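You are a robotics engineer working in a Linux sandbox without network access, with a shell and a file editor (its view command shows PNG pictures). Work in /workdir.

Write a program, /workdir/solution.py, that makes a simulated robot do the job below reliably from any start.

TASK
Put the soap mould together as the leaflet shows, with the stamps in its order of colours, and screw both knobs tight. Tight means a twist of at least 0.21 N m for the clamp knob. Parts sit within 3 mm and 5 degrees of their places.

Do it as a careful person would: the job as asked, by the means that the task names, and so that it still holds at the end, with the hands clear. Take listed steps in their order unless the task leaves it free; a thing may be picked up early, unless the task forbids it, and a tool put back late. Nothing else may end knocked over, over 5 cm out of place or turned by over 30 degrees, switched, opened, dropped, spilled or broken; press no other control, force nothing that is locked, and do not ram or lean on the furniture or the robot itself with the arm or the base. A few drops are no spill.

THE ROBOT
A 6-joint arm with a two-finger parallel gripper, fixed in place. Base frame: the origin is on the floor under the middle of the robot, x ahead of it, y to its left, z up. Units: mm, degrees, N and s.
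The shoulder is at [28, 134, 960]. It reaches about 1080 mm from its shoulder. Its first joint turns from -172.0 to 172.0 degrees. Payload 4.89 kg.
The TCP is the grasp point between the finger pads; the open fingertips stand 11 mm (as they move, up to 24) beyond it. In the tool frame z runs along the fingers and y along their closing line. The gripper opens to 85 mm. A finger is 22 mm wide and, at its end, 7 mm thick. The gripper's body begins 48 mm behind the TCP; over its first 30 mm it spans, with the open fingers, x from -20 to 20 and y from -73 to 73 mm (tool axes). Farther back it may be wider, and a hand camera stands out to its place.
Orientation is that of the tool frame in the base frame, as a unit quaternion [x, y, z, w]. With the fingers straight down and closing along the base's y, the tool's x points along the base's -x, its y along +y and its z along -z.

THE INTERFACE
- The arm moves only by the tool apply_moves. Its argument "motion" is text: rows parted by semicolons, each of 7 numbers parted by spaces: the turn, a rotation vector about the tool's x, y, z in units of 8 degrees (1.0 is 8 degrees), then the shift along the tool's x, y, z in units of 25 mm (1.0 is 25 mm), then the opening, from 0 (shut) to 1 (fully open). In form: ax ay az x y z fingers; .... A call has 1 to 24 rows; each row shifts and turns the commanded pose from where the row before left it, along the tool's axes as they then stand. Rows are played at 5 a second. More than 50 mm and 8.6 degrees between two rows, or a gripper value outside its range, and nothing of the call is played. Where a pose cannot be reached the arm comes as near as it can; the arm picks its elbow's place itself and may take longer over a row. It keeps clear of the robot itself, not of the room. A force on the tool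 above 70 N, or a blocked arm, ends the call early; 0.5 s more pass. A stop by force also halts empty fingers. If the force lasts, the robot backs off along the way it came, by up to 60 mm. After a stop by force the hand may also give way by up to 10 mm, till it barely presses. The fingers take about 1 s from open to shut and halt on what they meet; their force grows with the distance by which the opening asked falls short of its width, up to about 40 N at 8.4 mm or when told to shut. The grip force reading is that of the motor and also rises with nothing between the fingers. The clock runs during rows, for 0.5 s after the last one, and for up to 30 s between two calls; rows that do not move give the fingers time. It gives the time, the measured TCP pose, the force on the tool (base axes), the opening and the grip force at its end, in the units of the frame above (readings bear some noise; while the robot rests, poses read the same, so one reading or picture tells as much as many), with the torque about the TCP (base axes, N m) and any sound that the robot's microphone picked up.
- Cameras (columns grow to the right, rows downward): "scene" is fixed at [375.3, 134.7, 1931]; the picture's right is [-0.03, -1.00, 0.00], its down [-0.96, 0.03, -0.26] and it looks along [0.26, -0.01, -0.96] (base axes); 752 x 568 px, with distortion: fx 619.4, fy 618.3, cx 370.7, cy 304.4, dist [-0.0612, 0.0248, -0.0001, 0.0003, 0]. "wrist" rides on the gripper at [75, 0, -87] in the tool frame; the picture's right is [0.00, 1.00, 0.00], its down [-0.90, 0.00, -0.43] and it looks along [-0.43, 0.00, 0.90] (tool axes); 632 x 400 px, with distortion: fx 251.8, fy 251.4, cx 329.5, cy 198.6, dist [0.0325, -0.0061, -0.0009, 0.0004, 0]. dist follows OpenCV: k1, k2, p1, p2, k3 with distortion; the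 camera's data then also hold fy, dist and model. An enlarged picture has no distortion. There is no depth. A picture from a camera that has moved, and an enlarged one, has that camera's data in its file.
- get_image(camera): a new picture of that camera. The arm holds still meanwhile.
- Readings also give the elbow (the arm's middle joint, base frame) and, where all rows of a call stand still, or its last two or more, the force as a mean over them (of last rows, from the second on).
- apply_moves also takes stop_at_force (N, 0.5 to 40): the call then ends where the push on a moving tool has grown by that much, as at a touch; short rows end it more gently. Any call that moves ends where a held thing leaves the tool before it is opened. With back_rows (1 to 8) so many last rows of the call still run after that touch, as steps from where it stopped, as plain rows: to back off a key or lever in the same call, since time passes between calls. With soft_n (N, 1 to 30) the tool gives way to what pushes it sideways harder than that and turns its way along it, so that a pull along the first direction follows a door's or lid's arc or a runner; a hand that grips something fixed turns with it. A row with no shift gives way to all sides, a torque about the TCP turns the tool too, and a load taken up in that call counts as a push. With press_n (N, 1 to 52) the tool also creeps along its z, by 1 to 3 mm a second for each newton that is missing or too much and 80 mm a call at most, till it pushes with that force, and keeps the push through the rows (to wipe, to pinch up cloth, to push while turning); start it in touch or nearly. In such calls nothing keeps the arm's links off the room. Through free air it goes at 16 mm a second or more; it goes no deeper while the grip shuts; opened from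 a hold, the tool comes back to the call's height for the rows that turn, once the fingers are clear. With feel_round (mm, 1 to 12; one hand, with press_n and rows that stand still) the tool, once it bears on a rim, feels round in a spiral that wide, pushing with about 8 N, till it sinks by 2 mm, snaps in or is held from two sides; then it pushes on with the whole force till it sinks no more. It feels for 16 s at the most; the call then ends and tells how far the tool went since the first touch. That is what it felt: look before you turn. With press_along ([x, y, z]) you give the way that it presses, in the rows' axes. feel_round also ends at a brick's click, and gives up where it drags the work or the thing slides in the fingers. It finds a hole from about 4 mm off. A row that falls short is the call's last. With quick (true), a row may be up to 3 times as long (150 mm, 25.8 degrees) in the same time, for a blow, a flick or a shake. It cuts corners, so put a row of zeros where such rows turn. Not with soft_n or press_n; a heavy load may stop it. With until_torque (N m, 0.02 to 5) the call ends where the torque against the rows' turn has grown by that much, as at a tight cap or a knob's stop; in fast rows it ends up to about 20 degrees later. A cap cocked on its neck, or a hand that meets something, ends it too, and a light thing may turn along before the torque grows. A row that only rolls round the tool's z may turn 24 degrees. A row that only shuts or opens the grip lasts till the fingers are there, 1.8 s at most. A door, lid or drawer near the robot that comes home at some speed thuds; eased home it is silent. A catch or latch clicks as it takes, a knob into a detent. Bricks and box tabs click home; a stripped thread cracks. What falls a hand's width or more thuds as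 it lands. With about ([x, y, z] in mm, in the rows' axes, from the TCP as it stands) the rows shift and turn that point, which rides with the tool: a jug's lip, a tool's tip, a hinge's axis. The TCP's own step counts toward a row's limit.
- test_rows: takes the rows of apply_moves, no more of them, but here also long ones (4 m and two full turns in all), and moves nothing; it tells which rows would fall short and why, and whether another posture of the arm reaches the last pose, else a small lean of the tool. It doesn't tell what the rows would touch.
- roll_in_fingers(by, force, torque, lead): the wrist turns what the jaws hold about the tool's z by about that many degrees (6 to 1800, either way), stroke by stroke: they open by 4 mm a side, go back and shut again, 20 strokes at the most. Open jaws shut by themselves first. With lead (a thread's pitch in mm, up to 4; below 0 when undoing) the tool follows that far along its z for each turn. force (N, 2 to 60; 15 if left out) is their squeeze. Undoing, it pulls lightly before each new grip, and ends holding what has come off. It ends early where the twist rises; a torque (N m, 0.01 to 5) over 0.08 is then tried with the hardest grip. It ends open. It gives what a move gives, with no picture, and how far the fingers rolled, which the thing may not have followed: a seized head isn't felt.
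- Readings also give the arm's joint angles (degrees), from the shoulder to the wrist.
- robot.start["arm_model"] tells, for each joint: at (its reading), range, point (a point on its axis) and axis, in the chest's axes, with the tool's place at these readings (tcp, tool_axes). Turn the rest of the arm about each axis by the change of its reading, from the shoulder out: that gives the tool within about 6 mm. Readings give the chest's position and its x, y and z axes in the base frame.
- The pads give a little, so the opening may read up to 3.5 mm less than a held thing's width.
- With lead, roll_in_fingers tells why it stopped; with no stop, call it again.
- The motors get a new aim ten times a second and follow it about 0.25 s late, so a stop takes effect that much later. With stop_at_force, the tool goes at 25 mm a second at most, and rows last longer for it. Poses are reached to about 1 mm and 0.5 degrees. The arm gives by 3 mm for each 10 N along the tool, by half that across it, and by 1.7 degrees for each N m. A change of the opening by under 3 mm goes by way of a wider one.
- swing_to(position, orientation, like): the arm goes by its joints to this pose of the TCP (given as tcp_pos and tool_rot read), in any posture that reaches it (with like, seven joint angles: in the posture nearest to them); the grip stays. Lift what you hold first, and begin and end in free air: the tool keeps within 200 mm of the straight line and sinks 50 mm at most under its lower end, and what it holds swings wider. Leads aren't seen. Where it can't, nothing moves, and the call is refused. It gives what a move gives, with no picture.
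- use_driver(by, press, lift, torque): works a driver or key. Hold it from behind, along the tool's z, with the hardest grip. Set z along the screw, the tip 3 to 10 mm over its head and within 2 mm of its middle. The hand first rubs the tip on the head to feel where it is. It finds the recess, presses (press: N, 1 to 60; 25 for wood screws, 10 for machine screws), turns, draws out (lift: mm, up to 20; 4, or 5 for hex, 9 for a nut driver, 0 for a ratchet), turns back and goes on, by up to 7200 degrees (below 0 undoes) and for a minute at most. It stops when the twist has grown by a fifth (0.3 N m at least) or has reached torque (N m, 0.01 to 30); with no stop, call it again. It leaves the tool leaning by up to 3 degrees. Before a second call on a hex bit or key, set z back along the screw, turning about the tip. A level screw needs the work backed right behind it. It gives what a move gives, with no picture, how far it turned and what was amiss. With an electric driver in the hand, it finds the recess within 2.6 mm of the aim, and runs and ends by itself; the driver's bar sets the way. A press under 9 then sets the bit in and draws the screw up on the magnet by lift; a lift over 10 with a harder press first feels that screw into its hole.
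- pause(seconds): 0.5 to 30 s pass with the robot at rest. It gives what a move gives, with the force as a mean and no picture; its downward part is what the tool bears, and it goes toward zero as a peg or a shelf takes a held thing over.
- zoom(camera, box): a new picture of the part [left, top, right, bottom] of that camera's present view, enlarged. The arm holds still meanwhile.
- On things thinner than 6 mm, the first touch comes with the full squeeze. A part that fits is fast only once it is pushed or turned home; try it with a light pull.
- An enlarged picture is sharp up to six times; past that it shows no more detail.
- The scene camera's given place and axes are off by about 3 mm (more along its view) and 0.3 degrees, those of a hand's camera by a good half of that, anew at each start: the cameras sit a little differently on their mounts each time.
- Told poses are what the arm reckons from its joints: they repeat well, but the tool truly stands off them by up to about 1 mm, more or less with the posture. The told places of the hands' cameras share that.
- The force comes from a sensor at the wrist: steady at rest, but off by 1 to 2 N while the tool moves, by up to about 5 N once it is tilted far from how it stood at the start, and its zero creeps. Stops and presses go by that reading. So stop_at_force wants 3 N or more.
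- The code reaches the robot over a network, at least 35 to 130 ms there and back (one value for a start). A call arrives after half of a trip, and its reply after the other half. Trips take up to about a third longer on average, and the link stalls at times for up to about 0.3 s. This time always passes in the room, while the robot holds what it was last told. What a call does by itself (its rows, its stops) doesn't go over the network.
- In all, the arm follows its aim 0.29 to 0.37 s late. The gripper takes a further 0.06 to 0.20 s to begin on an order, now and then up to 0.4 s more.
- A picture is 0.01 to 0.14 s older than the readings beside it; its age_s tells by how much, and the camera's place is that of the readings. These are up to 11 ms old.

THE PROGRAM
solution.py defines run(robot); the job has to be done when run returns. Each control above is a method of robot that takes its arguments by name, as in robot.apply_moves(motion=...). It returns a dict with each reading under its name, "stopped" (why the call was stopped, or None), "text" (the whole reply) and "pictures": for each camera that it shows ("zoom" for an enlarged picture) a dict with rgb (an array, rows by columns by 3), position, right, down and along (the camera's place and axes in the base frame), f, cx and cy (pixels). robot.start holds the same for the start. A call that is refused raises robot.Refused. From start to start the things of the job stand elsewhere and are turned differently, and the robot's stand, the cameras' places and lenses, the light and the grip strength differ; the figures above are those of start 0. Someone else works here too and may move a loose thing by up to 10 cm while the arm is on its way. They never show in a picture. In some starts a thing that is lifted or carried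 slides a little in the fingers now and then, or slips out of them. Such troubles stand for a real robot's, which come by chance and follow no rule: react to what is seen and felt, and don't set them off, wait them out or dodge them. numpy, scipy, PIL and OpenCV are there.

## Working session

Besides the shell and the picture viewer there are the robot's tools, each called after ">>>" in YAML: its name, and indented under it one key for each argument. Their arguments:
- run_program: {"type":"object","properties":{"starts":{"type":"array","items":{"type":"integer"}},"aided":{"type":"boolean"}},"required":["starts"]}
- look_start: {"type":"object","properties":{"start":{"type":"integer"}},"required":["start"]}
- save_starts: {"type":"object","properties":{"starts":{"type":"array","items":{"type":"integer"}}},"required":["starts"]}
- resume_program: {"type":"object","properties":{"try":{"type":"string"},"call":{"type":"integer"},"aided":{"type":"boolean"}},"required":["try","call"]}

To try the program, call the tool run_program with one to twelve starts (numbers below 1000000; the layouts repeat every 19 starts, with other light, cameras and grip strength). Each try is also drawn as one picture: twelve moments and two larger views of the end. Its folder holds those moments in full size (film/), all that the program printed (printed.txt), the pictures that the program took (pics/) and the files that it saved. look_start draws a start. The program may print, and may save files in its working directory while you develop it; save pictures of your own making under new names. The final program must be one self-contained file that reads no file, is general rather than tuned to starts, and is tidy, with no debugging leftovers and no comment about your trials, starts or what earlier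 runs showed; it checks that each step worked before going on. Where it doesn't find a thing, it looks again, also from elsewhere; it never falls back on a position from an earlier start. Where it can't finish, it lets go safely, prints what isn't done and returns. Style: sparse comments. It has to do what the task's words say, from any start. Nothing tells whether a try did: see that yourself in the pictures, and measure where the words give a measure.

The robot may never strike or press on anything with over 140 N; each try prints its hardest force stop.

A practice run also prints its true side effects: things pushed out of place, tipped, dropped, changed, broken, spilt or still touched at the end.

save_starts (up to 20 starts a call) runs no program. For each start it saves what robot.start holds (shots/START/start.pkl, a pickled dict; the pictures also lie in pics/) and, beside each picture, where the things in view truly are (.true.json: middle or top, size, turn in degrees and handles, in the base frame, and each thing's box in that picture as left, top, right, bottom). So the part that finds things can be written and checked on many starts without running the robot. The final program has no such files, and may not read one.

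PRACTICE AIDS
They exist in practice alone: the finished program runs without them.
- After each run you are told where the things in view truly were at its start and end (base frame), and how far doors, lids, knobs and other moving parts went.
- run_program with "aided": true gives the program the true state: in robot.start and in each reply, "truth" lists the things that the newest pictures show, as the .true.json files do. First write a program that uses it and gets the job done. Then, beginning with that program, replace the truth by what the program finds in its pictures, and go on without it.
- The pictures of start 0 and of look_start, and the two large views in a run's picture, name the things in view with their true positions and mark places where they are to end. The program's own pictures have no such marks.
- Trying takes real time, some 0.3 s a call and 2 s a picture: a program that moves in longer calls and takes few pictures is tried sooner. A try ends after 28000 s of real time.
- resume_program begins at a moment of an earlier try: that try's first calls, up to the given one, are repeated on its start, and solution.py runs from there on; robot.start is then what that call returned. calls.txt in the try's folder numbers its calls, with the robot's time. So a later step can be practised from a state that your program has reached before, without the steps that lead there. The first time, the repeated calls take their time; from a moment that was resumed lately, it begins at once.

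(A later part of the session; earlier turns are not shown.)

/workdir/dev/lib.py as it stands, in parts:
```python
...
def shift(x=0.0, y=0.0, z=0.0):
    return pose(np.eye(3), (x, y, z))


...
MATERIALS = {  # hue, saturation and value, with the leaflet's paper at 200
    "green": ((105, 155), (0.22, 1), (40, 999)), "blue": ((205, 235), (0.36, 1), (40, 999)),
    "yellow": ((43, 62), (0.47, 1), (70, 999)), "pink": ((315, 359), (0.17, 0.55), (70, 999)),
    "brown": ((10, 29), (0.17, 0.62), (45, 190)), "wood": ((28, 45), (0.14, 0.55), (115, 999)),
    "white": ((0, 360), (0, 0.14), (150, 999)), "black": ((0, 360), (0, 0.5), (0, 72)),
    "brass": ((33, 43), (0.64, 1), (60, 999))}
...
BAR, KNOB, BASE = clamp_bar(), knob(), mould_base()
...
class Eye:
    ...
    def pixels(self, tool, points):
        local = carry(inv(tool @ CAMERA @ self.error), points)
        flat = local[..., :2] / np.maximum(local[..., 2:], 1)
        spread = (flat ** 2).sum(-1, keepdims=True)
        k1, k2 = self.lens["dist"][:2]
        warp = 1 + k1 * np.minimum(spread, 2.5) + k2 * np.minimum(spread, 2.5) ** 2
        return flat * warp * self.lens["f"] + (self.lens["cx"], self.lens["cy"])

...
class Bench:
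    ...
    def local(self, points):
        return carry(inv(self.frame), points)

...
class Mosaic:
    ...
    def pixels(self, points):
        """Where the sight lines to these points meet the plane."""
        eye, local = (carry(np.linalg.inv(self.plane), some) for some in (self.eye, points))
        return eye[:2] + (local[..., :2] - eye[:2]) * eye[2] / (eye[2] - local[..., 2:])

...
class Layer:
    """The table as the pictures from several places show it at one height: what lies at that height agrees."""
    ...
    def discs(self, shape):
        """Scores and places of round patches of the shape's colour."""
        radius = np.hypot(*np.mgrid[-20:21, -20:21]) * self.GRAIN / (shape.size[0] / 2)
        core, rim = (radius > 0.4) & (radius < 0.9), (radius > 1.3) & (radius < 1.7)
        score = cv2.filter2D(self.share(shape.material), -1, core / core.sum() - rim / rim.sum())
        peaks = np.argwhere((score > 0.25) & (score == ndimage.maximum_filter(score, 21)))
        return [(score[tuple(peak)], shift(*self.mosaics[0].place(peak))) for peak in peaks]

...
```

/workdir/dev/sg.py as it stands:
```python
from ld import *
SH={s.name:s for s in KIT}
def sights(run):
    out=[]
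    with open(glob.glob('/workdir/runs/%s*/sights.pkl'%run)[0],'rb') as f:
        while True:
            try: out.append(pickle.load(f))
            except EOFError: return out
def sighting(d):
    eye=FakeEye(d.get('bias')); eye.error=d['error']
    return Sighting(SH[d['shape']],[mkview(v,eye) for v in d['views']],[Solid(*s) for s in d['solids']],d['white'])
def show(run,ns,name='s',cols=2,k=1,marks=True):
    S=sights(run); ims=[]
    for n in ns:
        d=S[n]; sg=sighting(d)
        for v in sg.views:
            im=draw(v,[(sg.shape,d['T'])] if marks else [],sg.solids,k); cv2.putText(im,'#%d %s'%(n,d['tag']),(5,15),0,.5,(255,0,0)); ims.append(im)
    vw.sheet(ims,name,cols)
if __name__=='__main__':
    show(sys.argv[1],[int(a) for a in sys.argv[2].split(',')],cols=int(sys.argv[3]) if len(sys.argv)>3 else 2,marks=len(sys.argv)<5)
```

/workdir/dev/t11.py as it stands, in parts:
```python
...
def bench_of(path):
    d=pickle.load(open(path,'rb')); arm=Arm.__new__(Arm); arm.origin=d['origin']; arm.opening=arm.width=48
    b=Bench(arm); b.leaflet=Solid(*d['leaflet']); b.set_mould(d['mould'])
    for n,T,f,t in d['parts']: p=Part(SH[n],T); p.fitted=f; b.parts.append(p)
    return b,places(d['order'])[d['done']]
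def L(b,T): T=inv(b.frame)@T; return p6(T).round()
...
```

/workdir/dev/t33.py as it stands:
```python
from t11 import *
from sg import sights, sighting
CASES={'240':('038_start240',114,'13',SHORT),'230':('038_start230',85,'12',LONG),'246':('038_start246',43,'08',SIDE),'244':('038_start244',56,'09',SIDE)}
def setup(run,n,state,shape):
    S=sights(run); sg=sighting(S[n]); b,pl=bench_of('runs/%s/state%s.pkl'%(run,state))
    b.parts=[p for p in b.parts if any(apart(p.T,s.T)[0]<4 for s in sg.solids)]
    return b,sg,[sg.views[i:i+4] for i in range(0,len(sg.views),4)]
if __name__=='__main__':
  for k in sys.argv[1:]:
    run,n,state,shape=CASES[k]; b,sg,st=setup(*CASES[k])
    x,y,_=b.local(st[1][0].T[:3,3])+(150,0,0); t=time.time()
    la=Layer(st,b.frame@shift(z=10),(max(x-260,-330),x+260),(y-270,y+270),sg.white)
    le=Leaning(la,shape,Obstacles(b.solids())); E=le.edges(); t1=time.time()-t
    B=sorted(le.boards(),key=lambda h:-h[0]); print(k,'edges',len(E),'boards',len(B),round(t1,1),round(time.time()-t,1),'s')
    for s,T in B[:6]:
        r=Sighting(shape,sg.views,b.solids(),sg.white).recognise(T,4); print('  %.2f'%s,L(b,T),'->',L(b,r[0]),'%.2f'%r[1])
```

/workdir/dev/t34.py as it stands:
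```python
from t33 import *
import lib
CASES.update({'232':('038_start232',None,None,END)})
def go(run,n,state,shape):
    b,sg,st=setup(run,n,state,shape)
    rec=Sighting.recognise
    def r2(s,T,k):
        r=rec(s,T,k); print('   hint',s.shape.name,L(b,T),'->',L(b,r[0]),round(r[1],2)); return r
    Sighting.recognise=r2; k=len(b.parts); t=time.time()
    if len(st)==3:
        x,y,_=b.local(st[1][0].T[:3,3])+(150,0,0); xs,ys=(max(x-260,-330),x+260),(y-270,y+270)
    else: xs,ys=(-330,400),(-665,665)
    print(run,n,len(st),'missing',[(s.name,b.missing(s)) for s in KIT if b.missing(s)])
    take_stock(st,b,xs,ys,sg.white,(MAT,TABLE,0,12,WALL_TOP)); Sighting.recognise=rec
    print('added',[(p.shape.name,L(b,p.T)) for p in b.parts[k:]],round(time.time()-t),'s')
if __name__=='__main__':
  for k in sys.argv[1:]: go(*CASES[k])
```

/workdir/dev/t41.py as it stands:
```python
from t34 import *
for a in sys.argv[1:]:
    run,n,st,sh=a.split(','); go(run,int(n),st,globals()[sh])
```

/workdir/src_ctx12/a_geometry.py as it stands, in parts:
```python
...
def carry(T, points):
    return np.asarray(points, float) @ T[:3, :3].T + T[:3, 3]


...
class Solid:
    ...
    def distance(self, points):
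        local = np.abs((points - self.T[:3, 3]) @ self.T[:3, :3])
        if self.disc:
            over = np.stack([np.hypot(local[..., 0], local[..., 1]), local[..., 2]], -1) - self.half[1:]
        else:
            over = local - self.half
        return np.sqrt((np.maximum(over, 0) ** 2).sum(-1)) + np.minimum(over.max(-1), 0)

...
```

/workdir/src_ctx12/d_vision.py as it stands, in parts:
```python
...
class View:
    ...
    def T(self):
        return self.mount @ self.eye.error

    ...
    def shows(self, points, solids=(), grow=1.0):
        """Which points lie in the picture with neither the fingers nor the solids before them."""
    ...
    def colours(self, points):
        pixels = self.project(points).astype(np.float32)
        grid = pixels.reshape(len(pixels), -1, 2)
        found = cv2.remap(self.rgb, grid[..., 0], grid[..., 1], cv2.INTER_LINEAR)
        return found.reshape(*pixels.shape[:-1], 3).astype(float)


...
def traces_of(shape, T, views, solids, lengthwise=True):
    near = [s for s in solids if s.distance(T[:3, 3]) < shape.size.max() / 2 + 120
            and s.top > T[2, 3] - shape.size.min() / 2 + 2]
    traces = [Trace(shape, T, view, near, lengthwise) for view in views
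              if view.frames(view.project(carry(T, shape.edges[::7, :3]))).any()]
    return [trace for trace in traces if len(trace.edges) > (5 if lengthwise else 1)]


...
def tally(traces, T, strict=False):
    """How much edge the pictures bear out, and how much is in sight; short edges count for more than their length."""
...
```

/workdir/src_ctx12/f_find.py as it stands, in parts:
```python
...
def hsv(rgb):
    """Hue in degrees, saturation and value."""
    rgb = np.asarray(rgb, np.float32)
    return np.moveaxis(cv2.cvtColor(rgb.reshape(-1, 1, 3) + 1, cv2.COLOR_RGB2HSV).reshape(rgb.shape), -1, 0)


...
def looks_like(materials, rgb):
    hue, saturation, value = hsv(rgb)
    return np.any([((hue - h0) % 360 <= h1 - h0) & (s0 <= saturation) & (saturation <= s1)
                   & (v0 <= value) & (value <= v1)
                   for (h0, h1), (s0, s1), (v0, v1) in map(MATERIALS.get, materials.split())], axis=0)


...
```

View /workdir/v/s1.png

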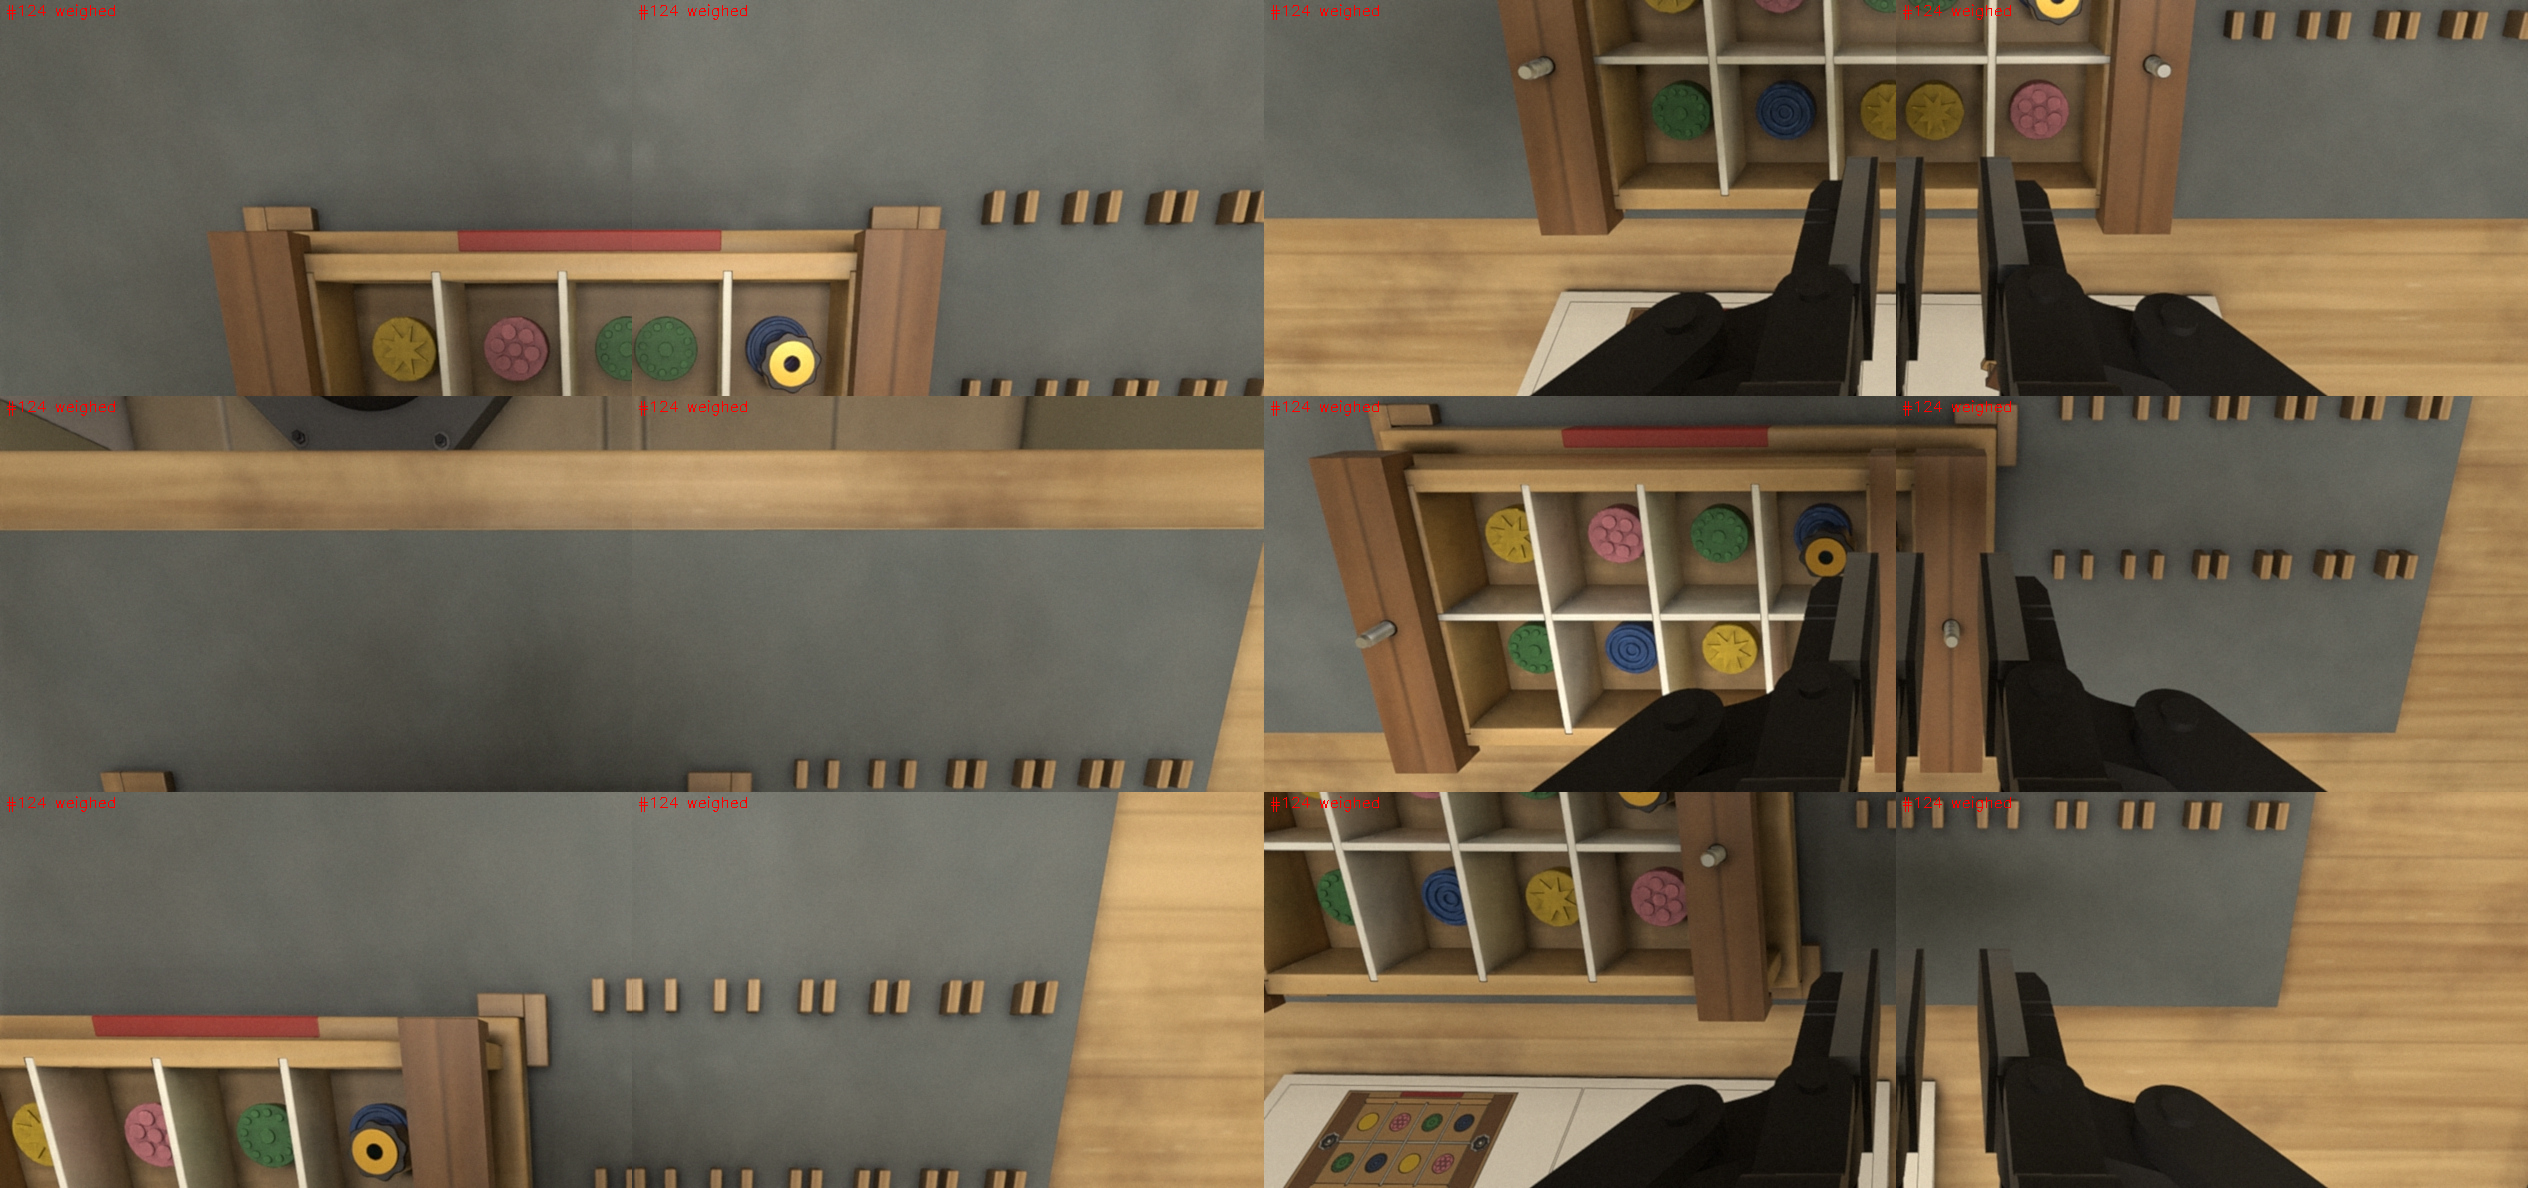

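View /workdir/v/s.png

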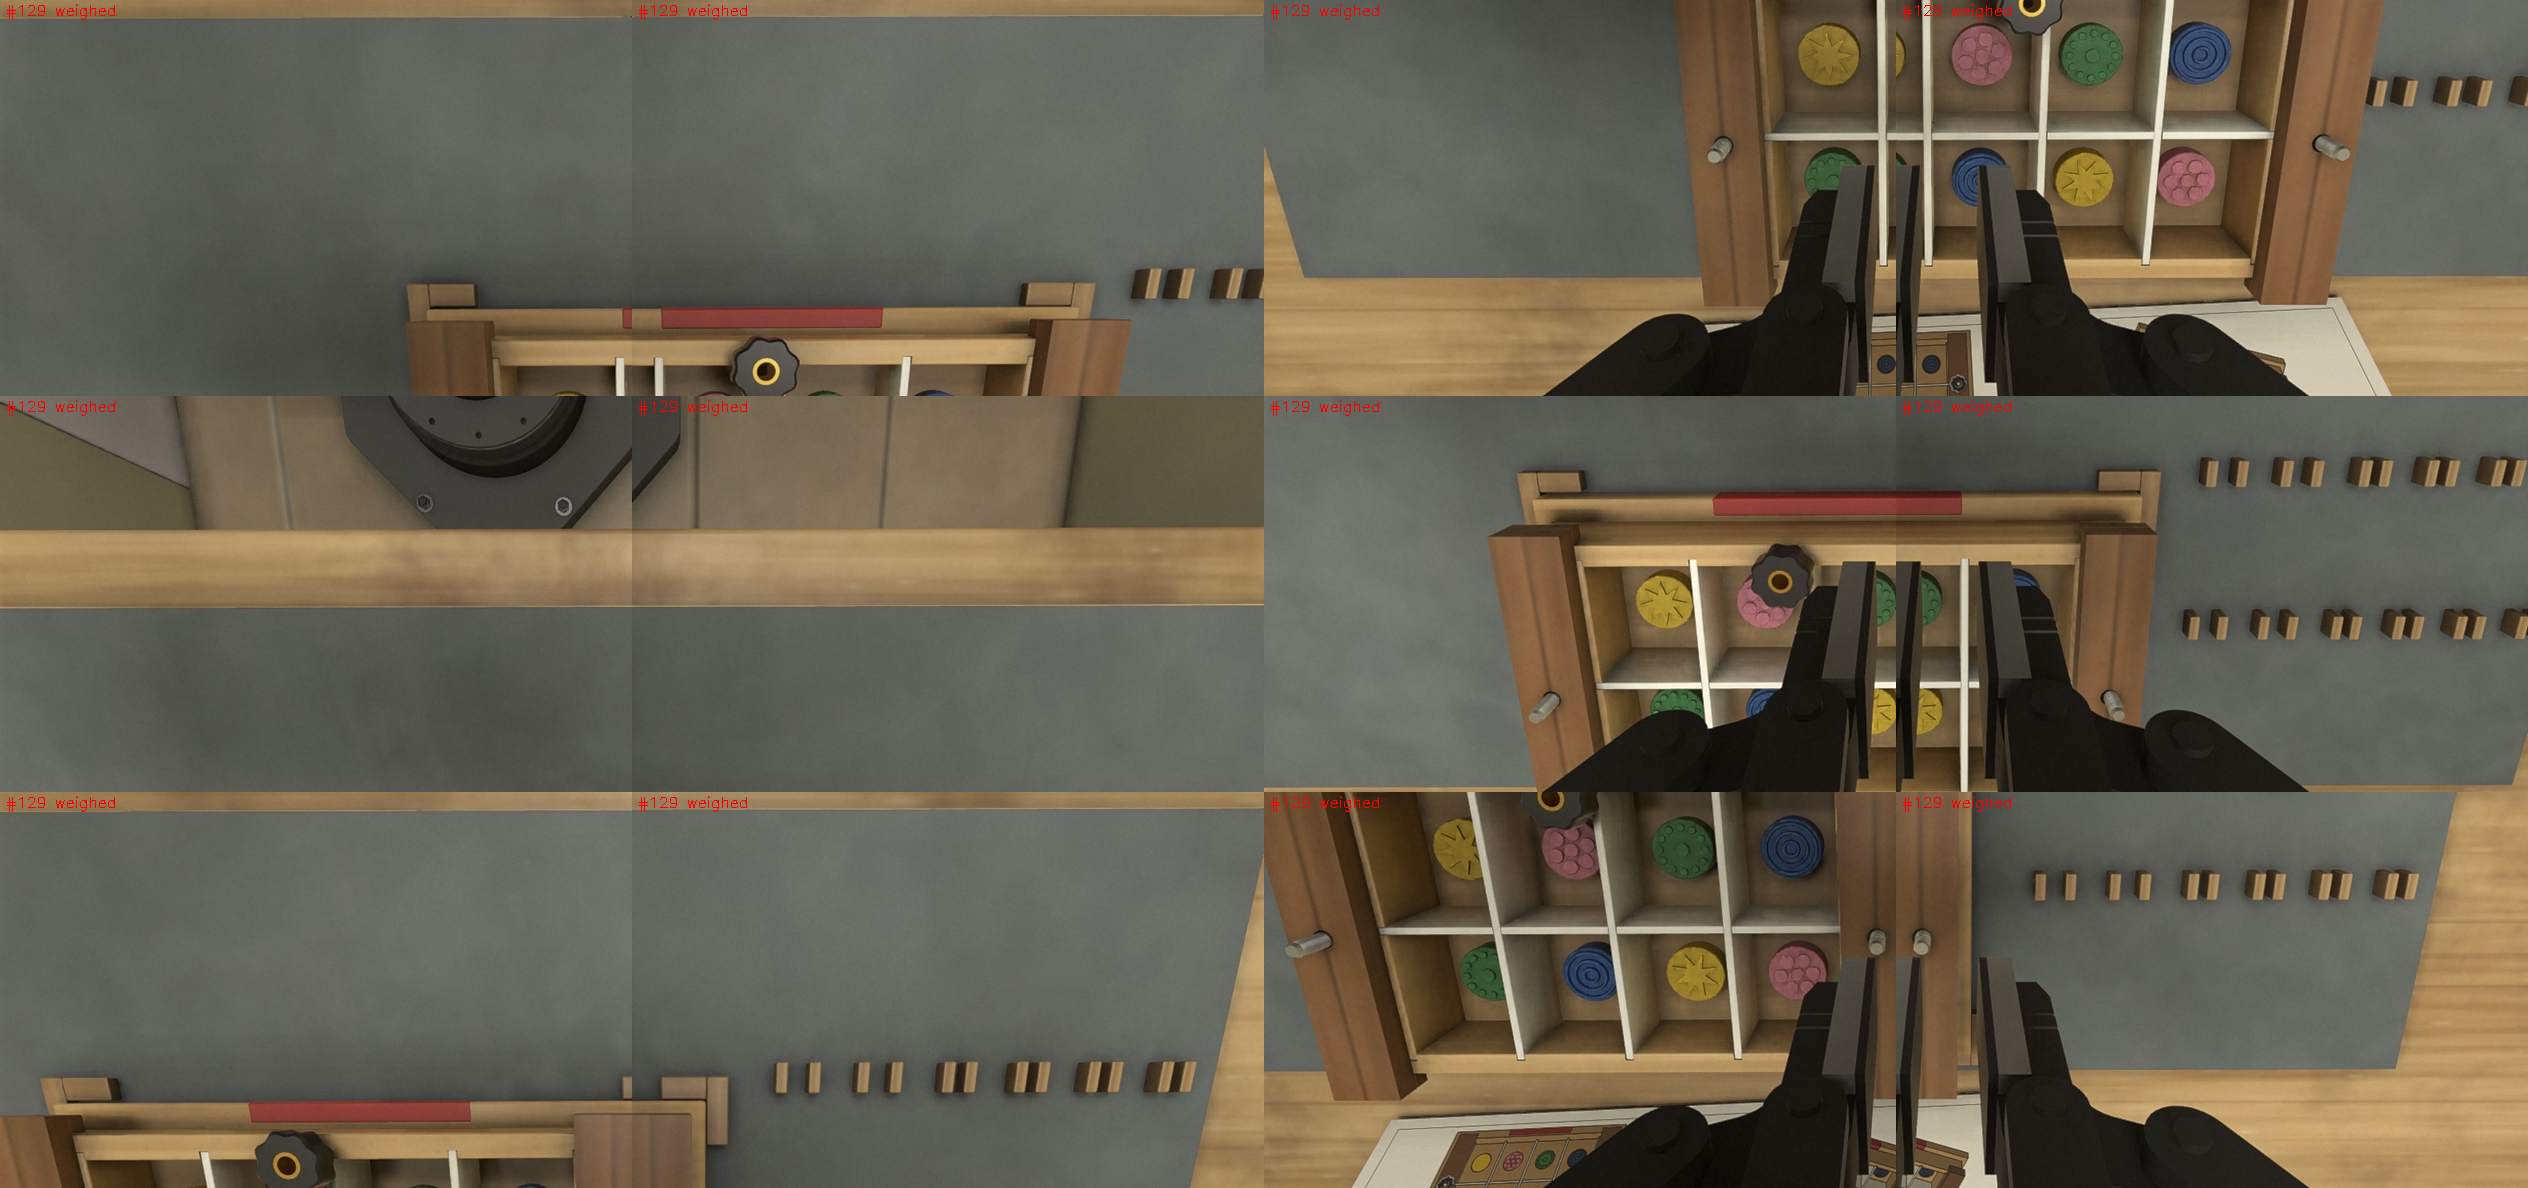

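```bash
cd /workdir && sed -n '245,300p' runs/040_start240/log.txt | grep -v "stock#.* 0\.[0-5]" | cut -c1-150; echo; grep -A400 "DROP knob" runs/040_start232/log.txt | grep -v "stock#.* \-\?0\.[0-6]" | head -50 | cut -c1-150;  (timeout 550 ./py dev/t41.py 040_start232,124,18,KNOB > v/x1.txt 2>&1 &  timeout 550 ./py dev/t41.py 040_start240,129,18,KNOB > v/x2.txt 2>&1; wait); cat v/x1.txt v/x2.txt
```

```text
 852 1243.4   stock#160 knob [ 130.5 -621.1   43.9    2.9    1.    30.2] -0.01
 856 1279.5   inspect#163 knob [-156.9 -505.7  -17.2    0.1    0.1  -17. ] [0.  0.3 0.8] 0.88
 856 1279.5   plan final c0.0 play 14 tool [-156.9 -505.7    0.3  180.    -0.2  118. ] -> [ -0.1 139.   78.6 180.    0.1 180. ]
 858 1282.3   pick#164 [-0.  -0.1  0.1  0.   0.   0. ] 0.82
 865 1291.8   hold#165 [ 0.1  0.2 -0.2 -0.2  0.1  0.1] 0.86 w 29.6 
 869 1301.5   hold#166 [ 0.1 -0.  -0.1 -0.   0.  -0. ] 0.89 w 29.6 
 874 1311.5   push True [-0.4  0.6 -0.4] F [-2.3 -1.4  4. ] w 29.6
 878 1322.4   advance#167 [ 0.2  0.2  1.4  0.5  0.1 -0.2] 0.84
 878 1322.4 PLACE 19 knob
 893 1330.8   stock#168 knob [ -67.1 -160.3   -1.6   78.6   82.    33.7] -0.03
 893 1330.8   stock#170 knob [-271.4  -37.2  -48.3   89.7   75.   108.1] 0.69
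 893 1330.8   stock#178 knob [ 159.2  -69.2   16.6   86.5   54.4 -112. ] 0.63
 893 1330.8   stock#179 knob [-273.1   -6.2  -47.7  179.8   87.1  179.7] 0.72
 893 1330.8   stock#180 knob [-280.1   -9.9  -77.8   93.7   59.9   93. ] 0.71
 923 1372.5   stock#185 knob [-113.8  419.    -2.1  -84.7   90.  -173.3] 0.67
 923 1372.5   stock#186 knob [-113.2  418.8   -2.8   28.5   89.9  118.8] 0.66
 923 1372.5   stock#187 knob [-112.1  422.9   -5.3  107.4   74.6   16.4] 0.68
 923 1372.5   stock#188 knob [-109.9  418.8   -2.4  -18.4   89.9   70. ] 0.70
 923 1372.5   stock#198 knob [ 37.3 616.5  44.7   0.9  -1.7  -4.3] -0.05

 777 1151.1 DROP knob 0.9292218085795386 [-14.3 101.9 100.6  -0.2   0.1  -3.3]
 779 1154.8 TROUBLE dropped on purpose
 830 1244.9   inspect#158 knob [-210.1 -461.2  -13.6   24.7  -22.2   45.9] [-0.4 -0.9 -1.2] 0.88
 830 1244.9   plan stage c3.5 play 14 tool [-209.1 -469.7    4.1  179.7   18.7  -84.2] -> [ -17.6 -370.    10.5  180.   -14.   180. ]
 833 1253.5   pick#159 [ 0.1  0.6  0.1 -0.1  0.1  0.2] 0.95
 840 1263.0   hold#160 [ 0.   0.  -0.3 -0.2  0.2  0. ] 0.89 w 29.5 
 842 1268.9   hold#161 [ 0.1  0.  -0.1 -0.1  0.1 -0. ] 0.88 w 29.5 
 844 1271.7      apply_moves {'stopped': "stopped in row 7: the force on the tool changed by as much as was asked; the commanded pose now lies on the 
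 895 1365.6   inspect#196 knob [ -19.8 -370.1   -8.6    0.1    0.    -0.1] [-0.1  0.1 -0.5] 0.90
 895 1365.6   plan final c0.1 play 14 tool [ -19.8 -370.1    9.   179.9   -0.   179.9] -> [  0.  139.   78.6 180.   -0.  180. ]
 897 1368.0   pick#197 [ 0.   0.1  0.1  0.   0.  -0. ] 0.86
 907 1382.0   hold#198 [ 0.2  0.1 -0.3 -0.   0.1  0. ] 0.89 w 29.5 
 911 1390.9   hold#199 [ 0.3 -0.1  5.5 -0.1  0.8  0.1] 0.92 w 29.5 SLID
 916 1400.4   push True [ 0.1  0.1 -0.6] F [-1.  -1.4  3.4] w 29.5
 920 1411.6   advance#200 [ 0.4 -0.   1.4  0.3  0.1  0.3] 0.87
 920 1411.6 PLACE 19 knob
 965 1467.4   stock#220 knob [-272.7 -487.7  -48.   100.9   74.7  100.5] 0.73
 965 1467.4 TROUBLE no knob is to be seen
 996 1512.7 TROUBLE no knob is to be seen
1031 1595.6   inspect#267 knob [-107.   418.6   -9.7   -6.7    1.5   22.1] [ 7.2 -3.7  4. ] 0.30
1031 1595.6 TROUBLE a knob is not where it was
1040 1604.5 mould [715.4 274.7 766.6] 0.0
1085 1658.1 TROUBLE no knob is to be seen
1116 1706.7 TROUBLE no knob is to be seen
1147 1756.7 TROUBLE no knob is to be seen
1156 1794.2 mould [715.4 274.7 766.6] 0.0
1190 1850.7   inspect#350 knob [-107.2  418.3   -9.    -5.6   -4.8   -8. ] [ 7.1  4.7 -2.6] 0.28
1190 1850.7 TROUBLE a knob is not where it was
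1236 1903.5   stock#369 knob [-270.1 -357.3  -48.1    1.5   89.4   40.9] 0.77
1236 1903.5 TROUBLE no knob is to be seen
1271 1988.4   inspect#401 knob [-106.7  419.1   -9.5   -3.8    3.    27.1] [ 6.8 -3.8 -2.2] 0.28
1271 1988.4 TROUBLE a knob is not where it was
1280 1997.6 mould [715.4 274.7 766.6] 0.0
1299 2039.1   inspect#419 knob [ 54.2 161.9  -3.5  -3.   76.3 -88.2] [-0.1 -4.1 -2.8] 0.66
1299 2039.1 TROUBLE a knob is not where it was
1349 2135.4   inspect#456 knob [-105.9  419.9  -10.2   -3.3    4.3   30.1] [ 8.3 -4.  -3.9] 0.30
1349 2135.4 TROUBLE a knob is not where it was
1369 2179.7   inspect#474 knob [ -58.9  158.7    1.2 -170.5   82.6  -80.6] [-2.9 -6.8 -7.8] 0.71
1369 2179.7   plan none
1369 2179.7 TROUBLE there is no room to grip a knob
1378 2188.4 mould [715.4 274.7 766.6] 0.0
1382 2197.9   inspect#475 knob [-53.6 165.    6.   70.   49.8 -12.8] [-5.5 -5.4  5.6] 0.68
1382 2197.9   plan none
1382 2197.9 TROUBLE there is no room to grip a knob
1387 2208.9   inspect#476 knob [ -43.2  157.3   -2.1  109.4   74.5 -160.5] [13.9  1.8  6.2] 0.68
1387 2208.9   plan none
1387 2208.9 TROUBLE there is no room to grip a knob
1387 2208.9 TROUBLE the knob could not be fitted
040_start232 124 3 missing [('knob', 1)]
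   hint knob [ 51. -32.  45.   0.   0.  -0.] -> [ 56. -36.   6.  -4.  -0.   0.] 0.49
   hint knob [ 175. -131.   15.    0.    0.   -0.] -> [ 181. -121.   -1.   98.   59.  -42.] 0.61
   hint knob [-263.    1.   45.    0.    0.   -0.] -> [-268.    1.   45.   -1.    7.    4.] 0.03
   hint knob [-263.   53.   45.    0.    0.   -0.] -> [-268.   54.   45.    4.    5.    2.] 0.1
   hint knob [-14. 248.   0.   0.   0.  -0.] -> [ -9. 253.   0.  27.  -6.   5.] 0.34
   hint knob [55. 29. 45.  0.  0. -0.] -> [ 56.  30.  15.  98.  80. -96.] 0.61
   hint knob [-11. 256. -15.   0.   0.  -0.] -> [-14. 258. -14.  -1.   2.  17.] 0.37
   hint knob [ -8. 380. -15.   0.   0.  -0.] -> [ -9. 386. -12.   3.  -2.  -6.] 0.35
   hint knob [ -9. 341. -15.   0.   0.  -0.] -> [ -8. 337. -16.  -2.   4.  23.] 0.42
   hint knob [ -9. 302. -15.   0.   0.  -0.] -> [-12. 307. -11.   4.  -3.   6.] 0.33
   hint knob [16. 23. 45.  0.  0. -0.] -> [  9.  17.  15. 115.  90. -85.] 0.57
   hint knob [-12. 370.   0.   0.   0.  -0.] -> [ -8. 377.  -3.   4.  -0.  32.] 0.39
   hint knob [-57. -35.  45.   0.   0.  -0.] -> [-63. -33.  16.  85.  90.  83.] 0.45
   hint knob [54. 85. 45.  0.  0. -0.] -> [  52.   79.   16.   85.   64. -118.] 0.51
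   hint knob [-29.  83.  45.   0.   0.  -0.] -> [-31.  92.  21.   0.   0.  -4.] 0.56
   hint knob [-14. 331.   0.   0.   0.  -0.] -> [ -7. 338.  -3. -47.  86.  50.] 0.39
added [('knob', array([-31.,  92.,  21.,   0.,   0.,  -4.]))] 19 s
040_start240 129 3 missing [('knob', 1)]
   hint knob [-281.  -30.   45.    0.    0.   -0.] -> [-273.  -30.  -48.  102.   75.  102.] 0.73
   hint knob [-10. 258. -15.   0.   0.  -0.] -> [-10. 258. -14.  -6.  -2.  -5.] 0.32
   hint knob [ -77. -174.   45.    0.    0.   -0.] -> [ -69. -161.   15.  127.   90. -130.] 0.42
   hint knob [-10. 213. -15.   0.   0.  -0.] -> [-11. 211. -11.  -6.   2.   1.] 0.36
   hint knob [-110.  258.  -15.    0.    0.   -0.] -> [-107.  253.   -3.   77.   66.  177.] 0.41
   hint knob [-14. 291.   0.   0.   0.  -0.] -> [ -11.  306.   -8. -117.   84.  123.] 0.37
   hint knob [ -76. -189.   15.    0.    0.   -0.] -> [ -66. -179.   -6.   63.   81.  138.] 0.21
   hint knob [-25. 321.  15.   0.   0.  -0.] -> [-24. 326.  14.   3.   1.  34.] 0.23
   hint knob [ -7. 302. -15.   0.   0.  -0.] -> [ -9. 308. -11.   5.   0.   8.] 0.3
   hint knob [-14. 248.   0.   0.   0.  -0.] -> [-11. 254.  -2.   3.   2.  33.] 0.35
   hint knob [ 20. -39.  45.   0.   0.  -0.] -> [ 13. -38.  15. 124.  90. -40.] 0.57
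   hint knob [-14. 206.   0.   0.   0.  -0.] -> [ -12.  209.   10.  109.   90. -150.] 0.47
   hint knob [-110.  213.  -15.    0.    0.   -0.] -> [-110.  213.  -14.   -2.    1.    1.] 0.34
   hint knob [-116.  321.   15.    0.    0.   -0.] -> [-116.  327.   12.    3.    1.   -1.] 0.25
   hint knob [ 46. -39.  45.   0.   0.  -0.] -> [ 35. -29.  21.  -0.  -0.  -3.] 0.72
   hint knob [ -73. -193.    0.    0.    0.   -0.] -> [ -65. -177.   -4.   88.   59.   -6.] 0.29
added [('knob', array([ 35., -29.,  21.,  -0.,  -0.,  -3.]))] 14 sgrep: warning: stray \ before -
```

```bash
cd /workdir && cat > dev/t42.py <<'EOF'
from t11 import *
from sg import sights, sighting
G=np.array([(r*np.cos(a),r*np.sin(a),z) for r,z in ((12,1.3),(8,6),(8,-3)) for a in np.arange(8)*np.pi/4])
def stats(sg,T):
    pts=carry(T,G); near=[s for s in sg.solids if s.distance(T[:3,3])<130]; out=[]
    for v in sg.views:
        p=pts[v.shows(pts,near,-0.5)]
        if len(p)>5:
            c=v.colours(p)*(200/sg.white); h,s,val=hsv(c); out.append((np.median(h),np.median(s),np.median(val),looks_like('black brass',c).mean()))
    return np.array(out)
for run in sys.argv[1:]:
    S=sights(run); b,pl=bench_of(sorted(glob.glob('runs/%s*/state*.pkl'%run))[0]); k=0
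    for n,d in enumerate(S):
        if d['shape']!='knob' or d['tag'] not in ('inspect','weighed'): continue
        sg=sighting(d); T=d['T']; f0,t0=tally(traces_of(sg.shape,T,sg.views,sg.solids),T); a=(f0+1.5)/(t0+3)
        if a<0.6 or k>9: continue
        k+=1; print(run[-3:],n,d['tag'][:4],' '.join('%4d'%v for v in L(b,T)[:5]),'%.2f t%.0f|'%(a,t0),' '.join('[%d %.2f %d %.1f]'%tuple(r) for r in stats(sg,T)[:4]),flush=True)
EOF
./py dev/t42.py 040_start232 040_start240 041_start30{0,1,2,3,4,5,6,7,8,9} 040_start246 040_start241 040_start242
```

```text
232 121 insp -167 -332   -9    0    0 0.92 t69| [164 0.04 55 0.8] [197 0.04 63 1.0]
232 125 weig  178 -122    0   87   60 0.63 t23| [27 0.42 98 0.3]
232 126 weig   55   30   15   98   81 0.62 t75| [34 0.33 79 0.2] [34 0.33 79 0.2] [34 0.35 83 0.1]
232 158 insp -210 -461  -14   25  -22 0.91 t68| [30 0.17 34 0.9] [39 0.16 35 1.0]
232 196 insp  -20 -370   -9    0    0 0.91 t69| [212 0.05 62 0.9] [68 0.05 43 1.0]
232 206 weig   14  -31   16  115   73 0.62 t32| [35 0.29 48 0.8] [208 0.21 118 0.1] [34 0.29 92 0.1]
232 220 weig -273 -488  -48  101   75 0.73 t3| 
232 244 weig  193   87    5   87   77 0.65 t55| [32 0.46 82 0.1] [31 0.45 72 0.4]
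232 274 weig  -62  164   -3  134   83 0.61 t126| [38 0.41 57 0.6] [34 0.39 68 0.4] [37 0.46 54 0.5] [34 0.47 67 0.6]
232 278 weig   71  159   -9   -1   -1 0.62 t16| [34 0.40 55 0.4]
240 126 insp -209 -207   -9    0    0 0.89 t69| [243 0.04 60 1.0] [233 0.07 84 0.1]
240 142 weig   37  -28   27   75   90 0.73 t42| [222 0.51 110 0.0] [219 0.55 103 0.0]
240 163 insp -157 -506  -17    0    0 0.88 t69| [270 0.02 53 0.9] [36 0.05 39 1.0]
240 178 weig  159  -69   17   86   54 0.67 t61| [34 0.38 99 0.4] [34 0.38 99 0.4]
240 179 weig -273   -6  -48  180   87 0.73 t3| 
240 180 weig -280  -10  -78   94   60 0.73 t3| 
240 185 weig -114  419   -2  -85   90 0.66 t60| [39 0.27 77 0.3] [32 0.32 76 0.5]
240 186 weig -113  419   -3   28   90 0.63 t55| [40 0.13 77 0.4] [33 0.36 58 0.5]
240 187 weig -112  423   -5  107   75 0.65 t42| [36 0.28 73 0.4] [33 0.35 61 0.6]
240 188 weig -110  419   -2  -18   90 0.64 t54| [34 0.31 75 0.4] [36 0.29 66 0.7]
300 116 insp -171 -230   -8    0    0 0.88 t69| [225 0.05 62 0.7] [229 0.07 92 0.1]
300 121 insp -260 -373  -18    0    0 0.88 t69| [235 0.05 61 0.8] [238 0.04 59 1.0]
301 100 insp -272 -357  -17    0    0 0.94 t69| [199 0.09 60 0.9] [203 0.09 57 1.0]
301 105 insp    0  139   62    0    0 0.91 t69| [201 0.06 67 0.7] [60 0.04 44 1.0]
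301 106 insp -192 -439   -8    0    0 0.94 t69| [197 0.08 66 0.8] [212 0.06 49 0.9]
302 113 insp -260 -100  -18    0    0 0.93 t69| [227 0.05 62 0.8] [235 0.08 116 0.1]
302 118 insp -155 -443   -9    0    0 0.92 t69| [225 0.04 63 0.8] [181 0.03 44 1.0]
302 123 insp   -1 -139   61    0    0 0.91 t69| [224 0.05 65 0.7] [46 0.11 42 1.0]
303 96 insp  -81 -217   -9    0    0 0.90 t69| [204 0.04 68 0.6] [205 0.04 69 0.8]
303 101 insp    0  140   61    0    0 0.90 t69| [192 0.04 62 0.8] [113 0.02 54 1.0]
303 102 insp -209 -338   -9    0    0 0.91 t68| [211 0.05 63 0.8] [219 0.07 78 0.1]
304 128 insp  -73 -199   -9    0    0 0.91 t69| [224 0.04 63 0.8] [220 0.06 60 1.0]
304 133 insp   53 -294   -9    0    0 0.92 t69| [145 0.03 51 0.9] [58 0.06 56 1.0]
304 138 insp    0 -139   61    0    0 0.88 t69| [197 0.03 61 0.9] [41 0.05 47 1.0]
305 96 insp -155 -363   -8    0    0 0.94 t69| [232 0.05 63 0.6] [251 0.04 64 1.0]
305 101 insp -138 -509  -17    0    0 0.93 t69| [38 0.05 47 0.9] [46 0.04 44 1.0]
305 106 insp    0 -138   61    0    1 0.94 t69| [233 0.05 67 0.7] [38 0.10 47 1.0]
306 96 insp -252 -297  -13  -21  -20 0.87 t69| [229 0.07 58 1.0] [304 0.04 37 0.9]
306 100 insp   10 -310   -8    0    0 0.86 t69| [160 0.04 55 0.9] [61 0.06 49 1.0]
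306 105 insp -111 -483  -17    0    0 0.88 t69| [50 0.08 44 0.9] [26 0.03 42 1.0]
306 110 insp   -1 -139   61    0    1 0.86 t69| [123 0.04 65 0.7] [55 0.10 43 1.0]
307 115 insp   54 -230   -8    0    0 0.89 t69| [224 0.03 55 0.9] [48 0.09 53 1.0]
307 120 insp  129 -245  -13   24   26 0.89 t72| [47 0.07 37 0.9] [42 0.13 44 1.0]
307 124 insp  -50 -310   -8    0    0 0.91 t69| [196 0.04 58 0.8] [59 0.04 52 1.0]
308 100 insp -167 -332   -9    0    0 0.94 t69| [235 0.04 65 0.7] [233 0.05 64 1.0]
308 105 insp   -1  139   62    0    0 0.91 t69| [58 0.03 58 1.0] [46 0.11 43 1.0]
308 106 insp -210 -461  -13   33    0 0.93 t69| [37 0.12 35 1.0] [35 0.18 32 0.9]
308 110 insp  -20 -371   -8    0    0 0.93 t69| [220 0.05 59 0.9] [41 0.09 46 1.0]
308 115 insp    0 -139   62    0    0 0.91 t69| [227 0.04 70 0.6] [44 0.14 41 1.0]
309 108 insp -205 -365   -9    0    0 0.90 t69| [227 0.05 65 0.7] [218 0.07 66 0.9]
309 113 insp -194 -525  -18    0    0 0.90 t69| [196 0.06 53 0.9] [105 0.05 41 1.0]
246 132 insp  -82 -217   -8    0    0 0.90 t69| [144 0.03 60 0.9] [214 0.04 62 0.9]
246 137 insp -210 -338   -8    0    0 0.92 t69| [214 0.04 60 0.9] [218 0.04 65 0.9]
246 140 weig  -99 -258   -8    0    0 0.91 t103| [228 0.08 106 0.0] [206 0.05 55 0.9] [45 0.07 49 0.9]
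246 141 insp  -99 -258   -8    0    0 0.90 t69| [77 0.04 52 0.8] [39 0.03 56 1.0]
241 150 insp -124 -279   -8    0    0 0.89 t69| [149 0.03 55 0.9] [195 0.04 75 0.5]
241 155 insp -149 -524  -17    0    0 0.86 t69| [125 0.03 53 0.9] [53 0.05 42 1.0]
241 159 weig  -62 -299   -8    0    0 0.91 t129| [222 0.08 102 0.0] [222 0.08 87 0.0] [130 0.03 56 0.9] [45 0.10 45 0.9]
241 160 insp  -62 -298   -8    0    0 0.84 t69| [70 0.05 50 0.9] [51 0.07 52 1.0]
242 126 insp  -88 -352   -9    0    0 0.91 t69| [194 0.02 52 0.9] [48 0.04 44 1.0]
242 131 insp -240 -464  -15   17    1 0.82 t70| [48 0.05 40 0.9] [48 0.08 37 0.9]
242 134 weig  -98 -311   -3  111   90 0.87 t79| [206 0.08 36 0.7] [54 0.06 33 0.8] [48 0.13 33 0.9]
242 135 insp  -98 -311   -3 -170   90 0.87 t69| [146 0.07 24 0.8] [43 0.13 39 0.7]
242 139 insp -110 -340   -8    0    0 0.91 t69| [209 0.04 63 0.8] [228 0.04 60 1.0]
```

```bash
cd /workdir && cat > dev/t43.py <<'EOF'
from t33 import *
import lib
for run,n,st in (('040_start232',124,'18'),('040_start240',129,'18')):
    b,sg,st=setup(run,n,st,KNOB); x,y,_=b.local(st[1][0].T[:3,3])+(150,0,0); xs,ys=(max(x-260,-330),x+260),(y-270,y+270)
    for name,m in (('old',((0, 360), (0, 0.5), (0, 72))),('s.25',((0, 360), (0, 0.25), (0, 72))),('s.25v80',((0, 360), (0, 0.25), (0, 80))),('s.2v88',((0, 360), (0, 0.2), (0, 88)))):
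        MATERIALS['black']=m; H=[]
        for z in (-15,0,15,30,45,60):
            H+=Layer(st,b.frame@shift(z=z),xs,ys,sg.white).discs(KNOB)
        H.sort(key=lambda h:-h[0]); print(run,name,len(H),' '.join('%.2f(%d %d %d)'%(s,*L(b,T)[:3]) for s,T in H[:8]))
    la=Layer(st,b.frame@shift(z=60),xs,ys,sg.white)
    ims=[np.dstack([m.rgb[...,::-1]])for m in la.mosaics]; cv2.imwrite('v/k%d.png'%n,np.hstack(ims))
    p=la.mosaics[0].pixels(carry(b.frame,[(-64,-5,58)]))[0].astype(int)
    for m in la.mosaics: print([np.median(a).round(2) for a in hsv(m.rgb[p[0]-8:p[0]+8,p[1]-8:p[1]+8]*(200/sg.white))])
EOF
./py dev/t43.py
```

```text
040_start232 old 117 0.76(-263 4 60) 0.76(-263 62 60) 0.64(72 62 0) 0.62(66 70 15) 0.57(57 19 30) 0.55(63 11 15) 0.55(78 -14 -15) 0.54(76 55 -15)
040_start232 s.25 38 0.76(-263 4 60) 0.76(-263 62 60) 0.49(-263 1 45) 0.46(-263 53 45) 0.42(-29 91 15) 0.36(-26 85 0) 0.36(-11 253 -15) 0.34(-14 248 0)
040_start232 s.25v80 52 0.77(-263 4 60) 0.76(-263 64 60) 0.74(-263 -106 60) 0.49(-263 -1 45) 0.46(-263 56 45) 0.44(-263 -115 45) 0.39(183 -131 30) 0.38(-29 91 15)
040_start232 s.2v88 113 0.76(-263 -1 60) 0.76(-263 67 60) 0.64(-263 304 60) 0.63(-263 328 60) 0.60(-263 -106 60) 0.58(-263 29 60) 0.58(-263 31 60) 0.57(-263 355 60)
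[np.float32(33.8), np.float32(0.22), np.float32(88.07)]
[np.float32(341.37), np.float32(0.34), np.float32(113.5)]
[np.float32(33.97), np.float32(0.34), np.float32(89.36)]
040_start240 old 78 0.60(-302 -60 15) 0.59(-302 -57 45) 0.58(-302 -60 0) 0.57(-302 -58 30) 0.56(-68 -15 45) 0.56(-302 -61 -15) 0.56(-275 -30 60) 0.55(-301 -51 60)
040_start240 s.25 29 0.60(-71 -9 60) 0.60(-68 -15 45) 0.60(-302 -60 15) 0.59(-302 -57 45) 0.58(-302 -60 0) 0.57(-302 -58 30) 0.56(-302 -61 -15) 0.56(-275 -30 60)
040_start240 s.25v80 56 0.63(-302 27 0) 0.62(-71 -9 60) 0.59(-68 -15 45) 0.59(-302 21 -15) 0.57(-302 32 15) 0.57(-302 -61 0) 0.57(-302 -60 15) 0.54(-302 -63 -15)
040_start240 s.2v88 85 0.71(-71 -9 60) 0.63(-302 24 -15) 0.62(-67 -13 45) 0.61(-302 29 0) 0.56(-302 -64 0) 0.56(-302 -66 -15) 0.55(-302 -63 15) 0.53(-301 30 15)
[np.float32(47.64), np.float32(0.1), np.float32(92.33)]
[np.float32(38.77), np.float32(0.03), np.float32(58.8)]
[np.float32(41.1), np.float32(0.12), np.float32(61.86)]
```

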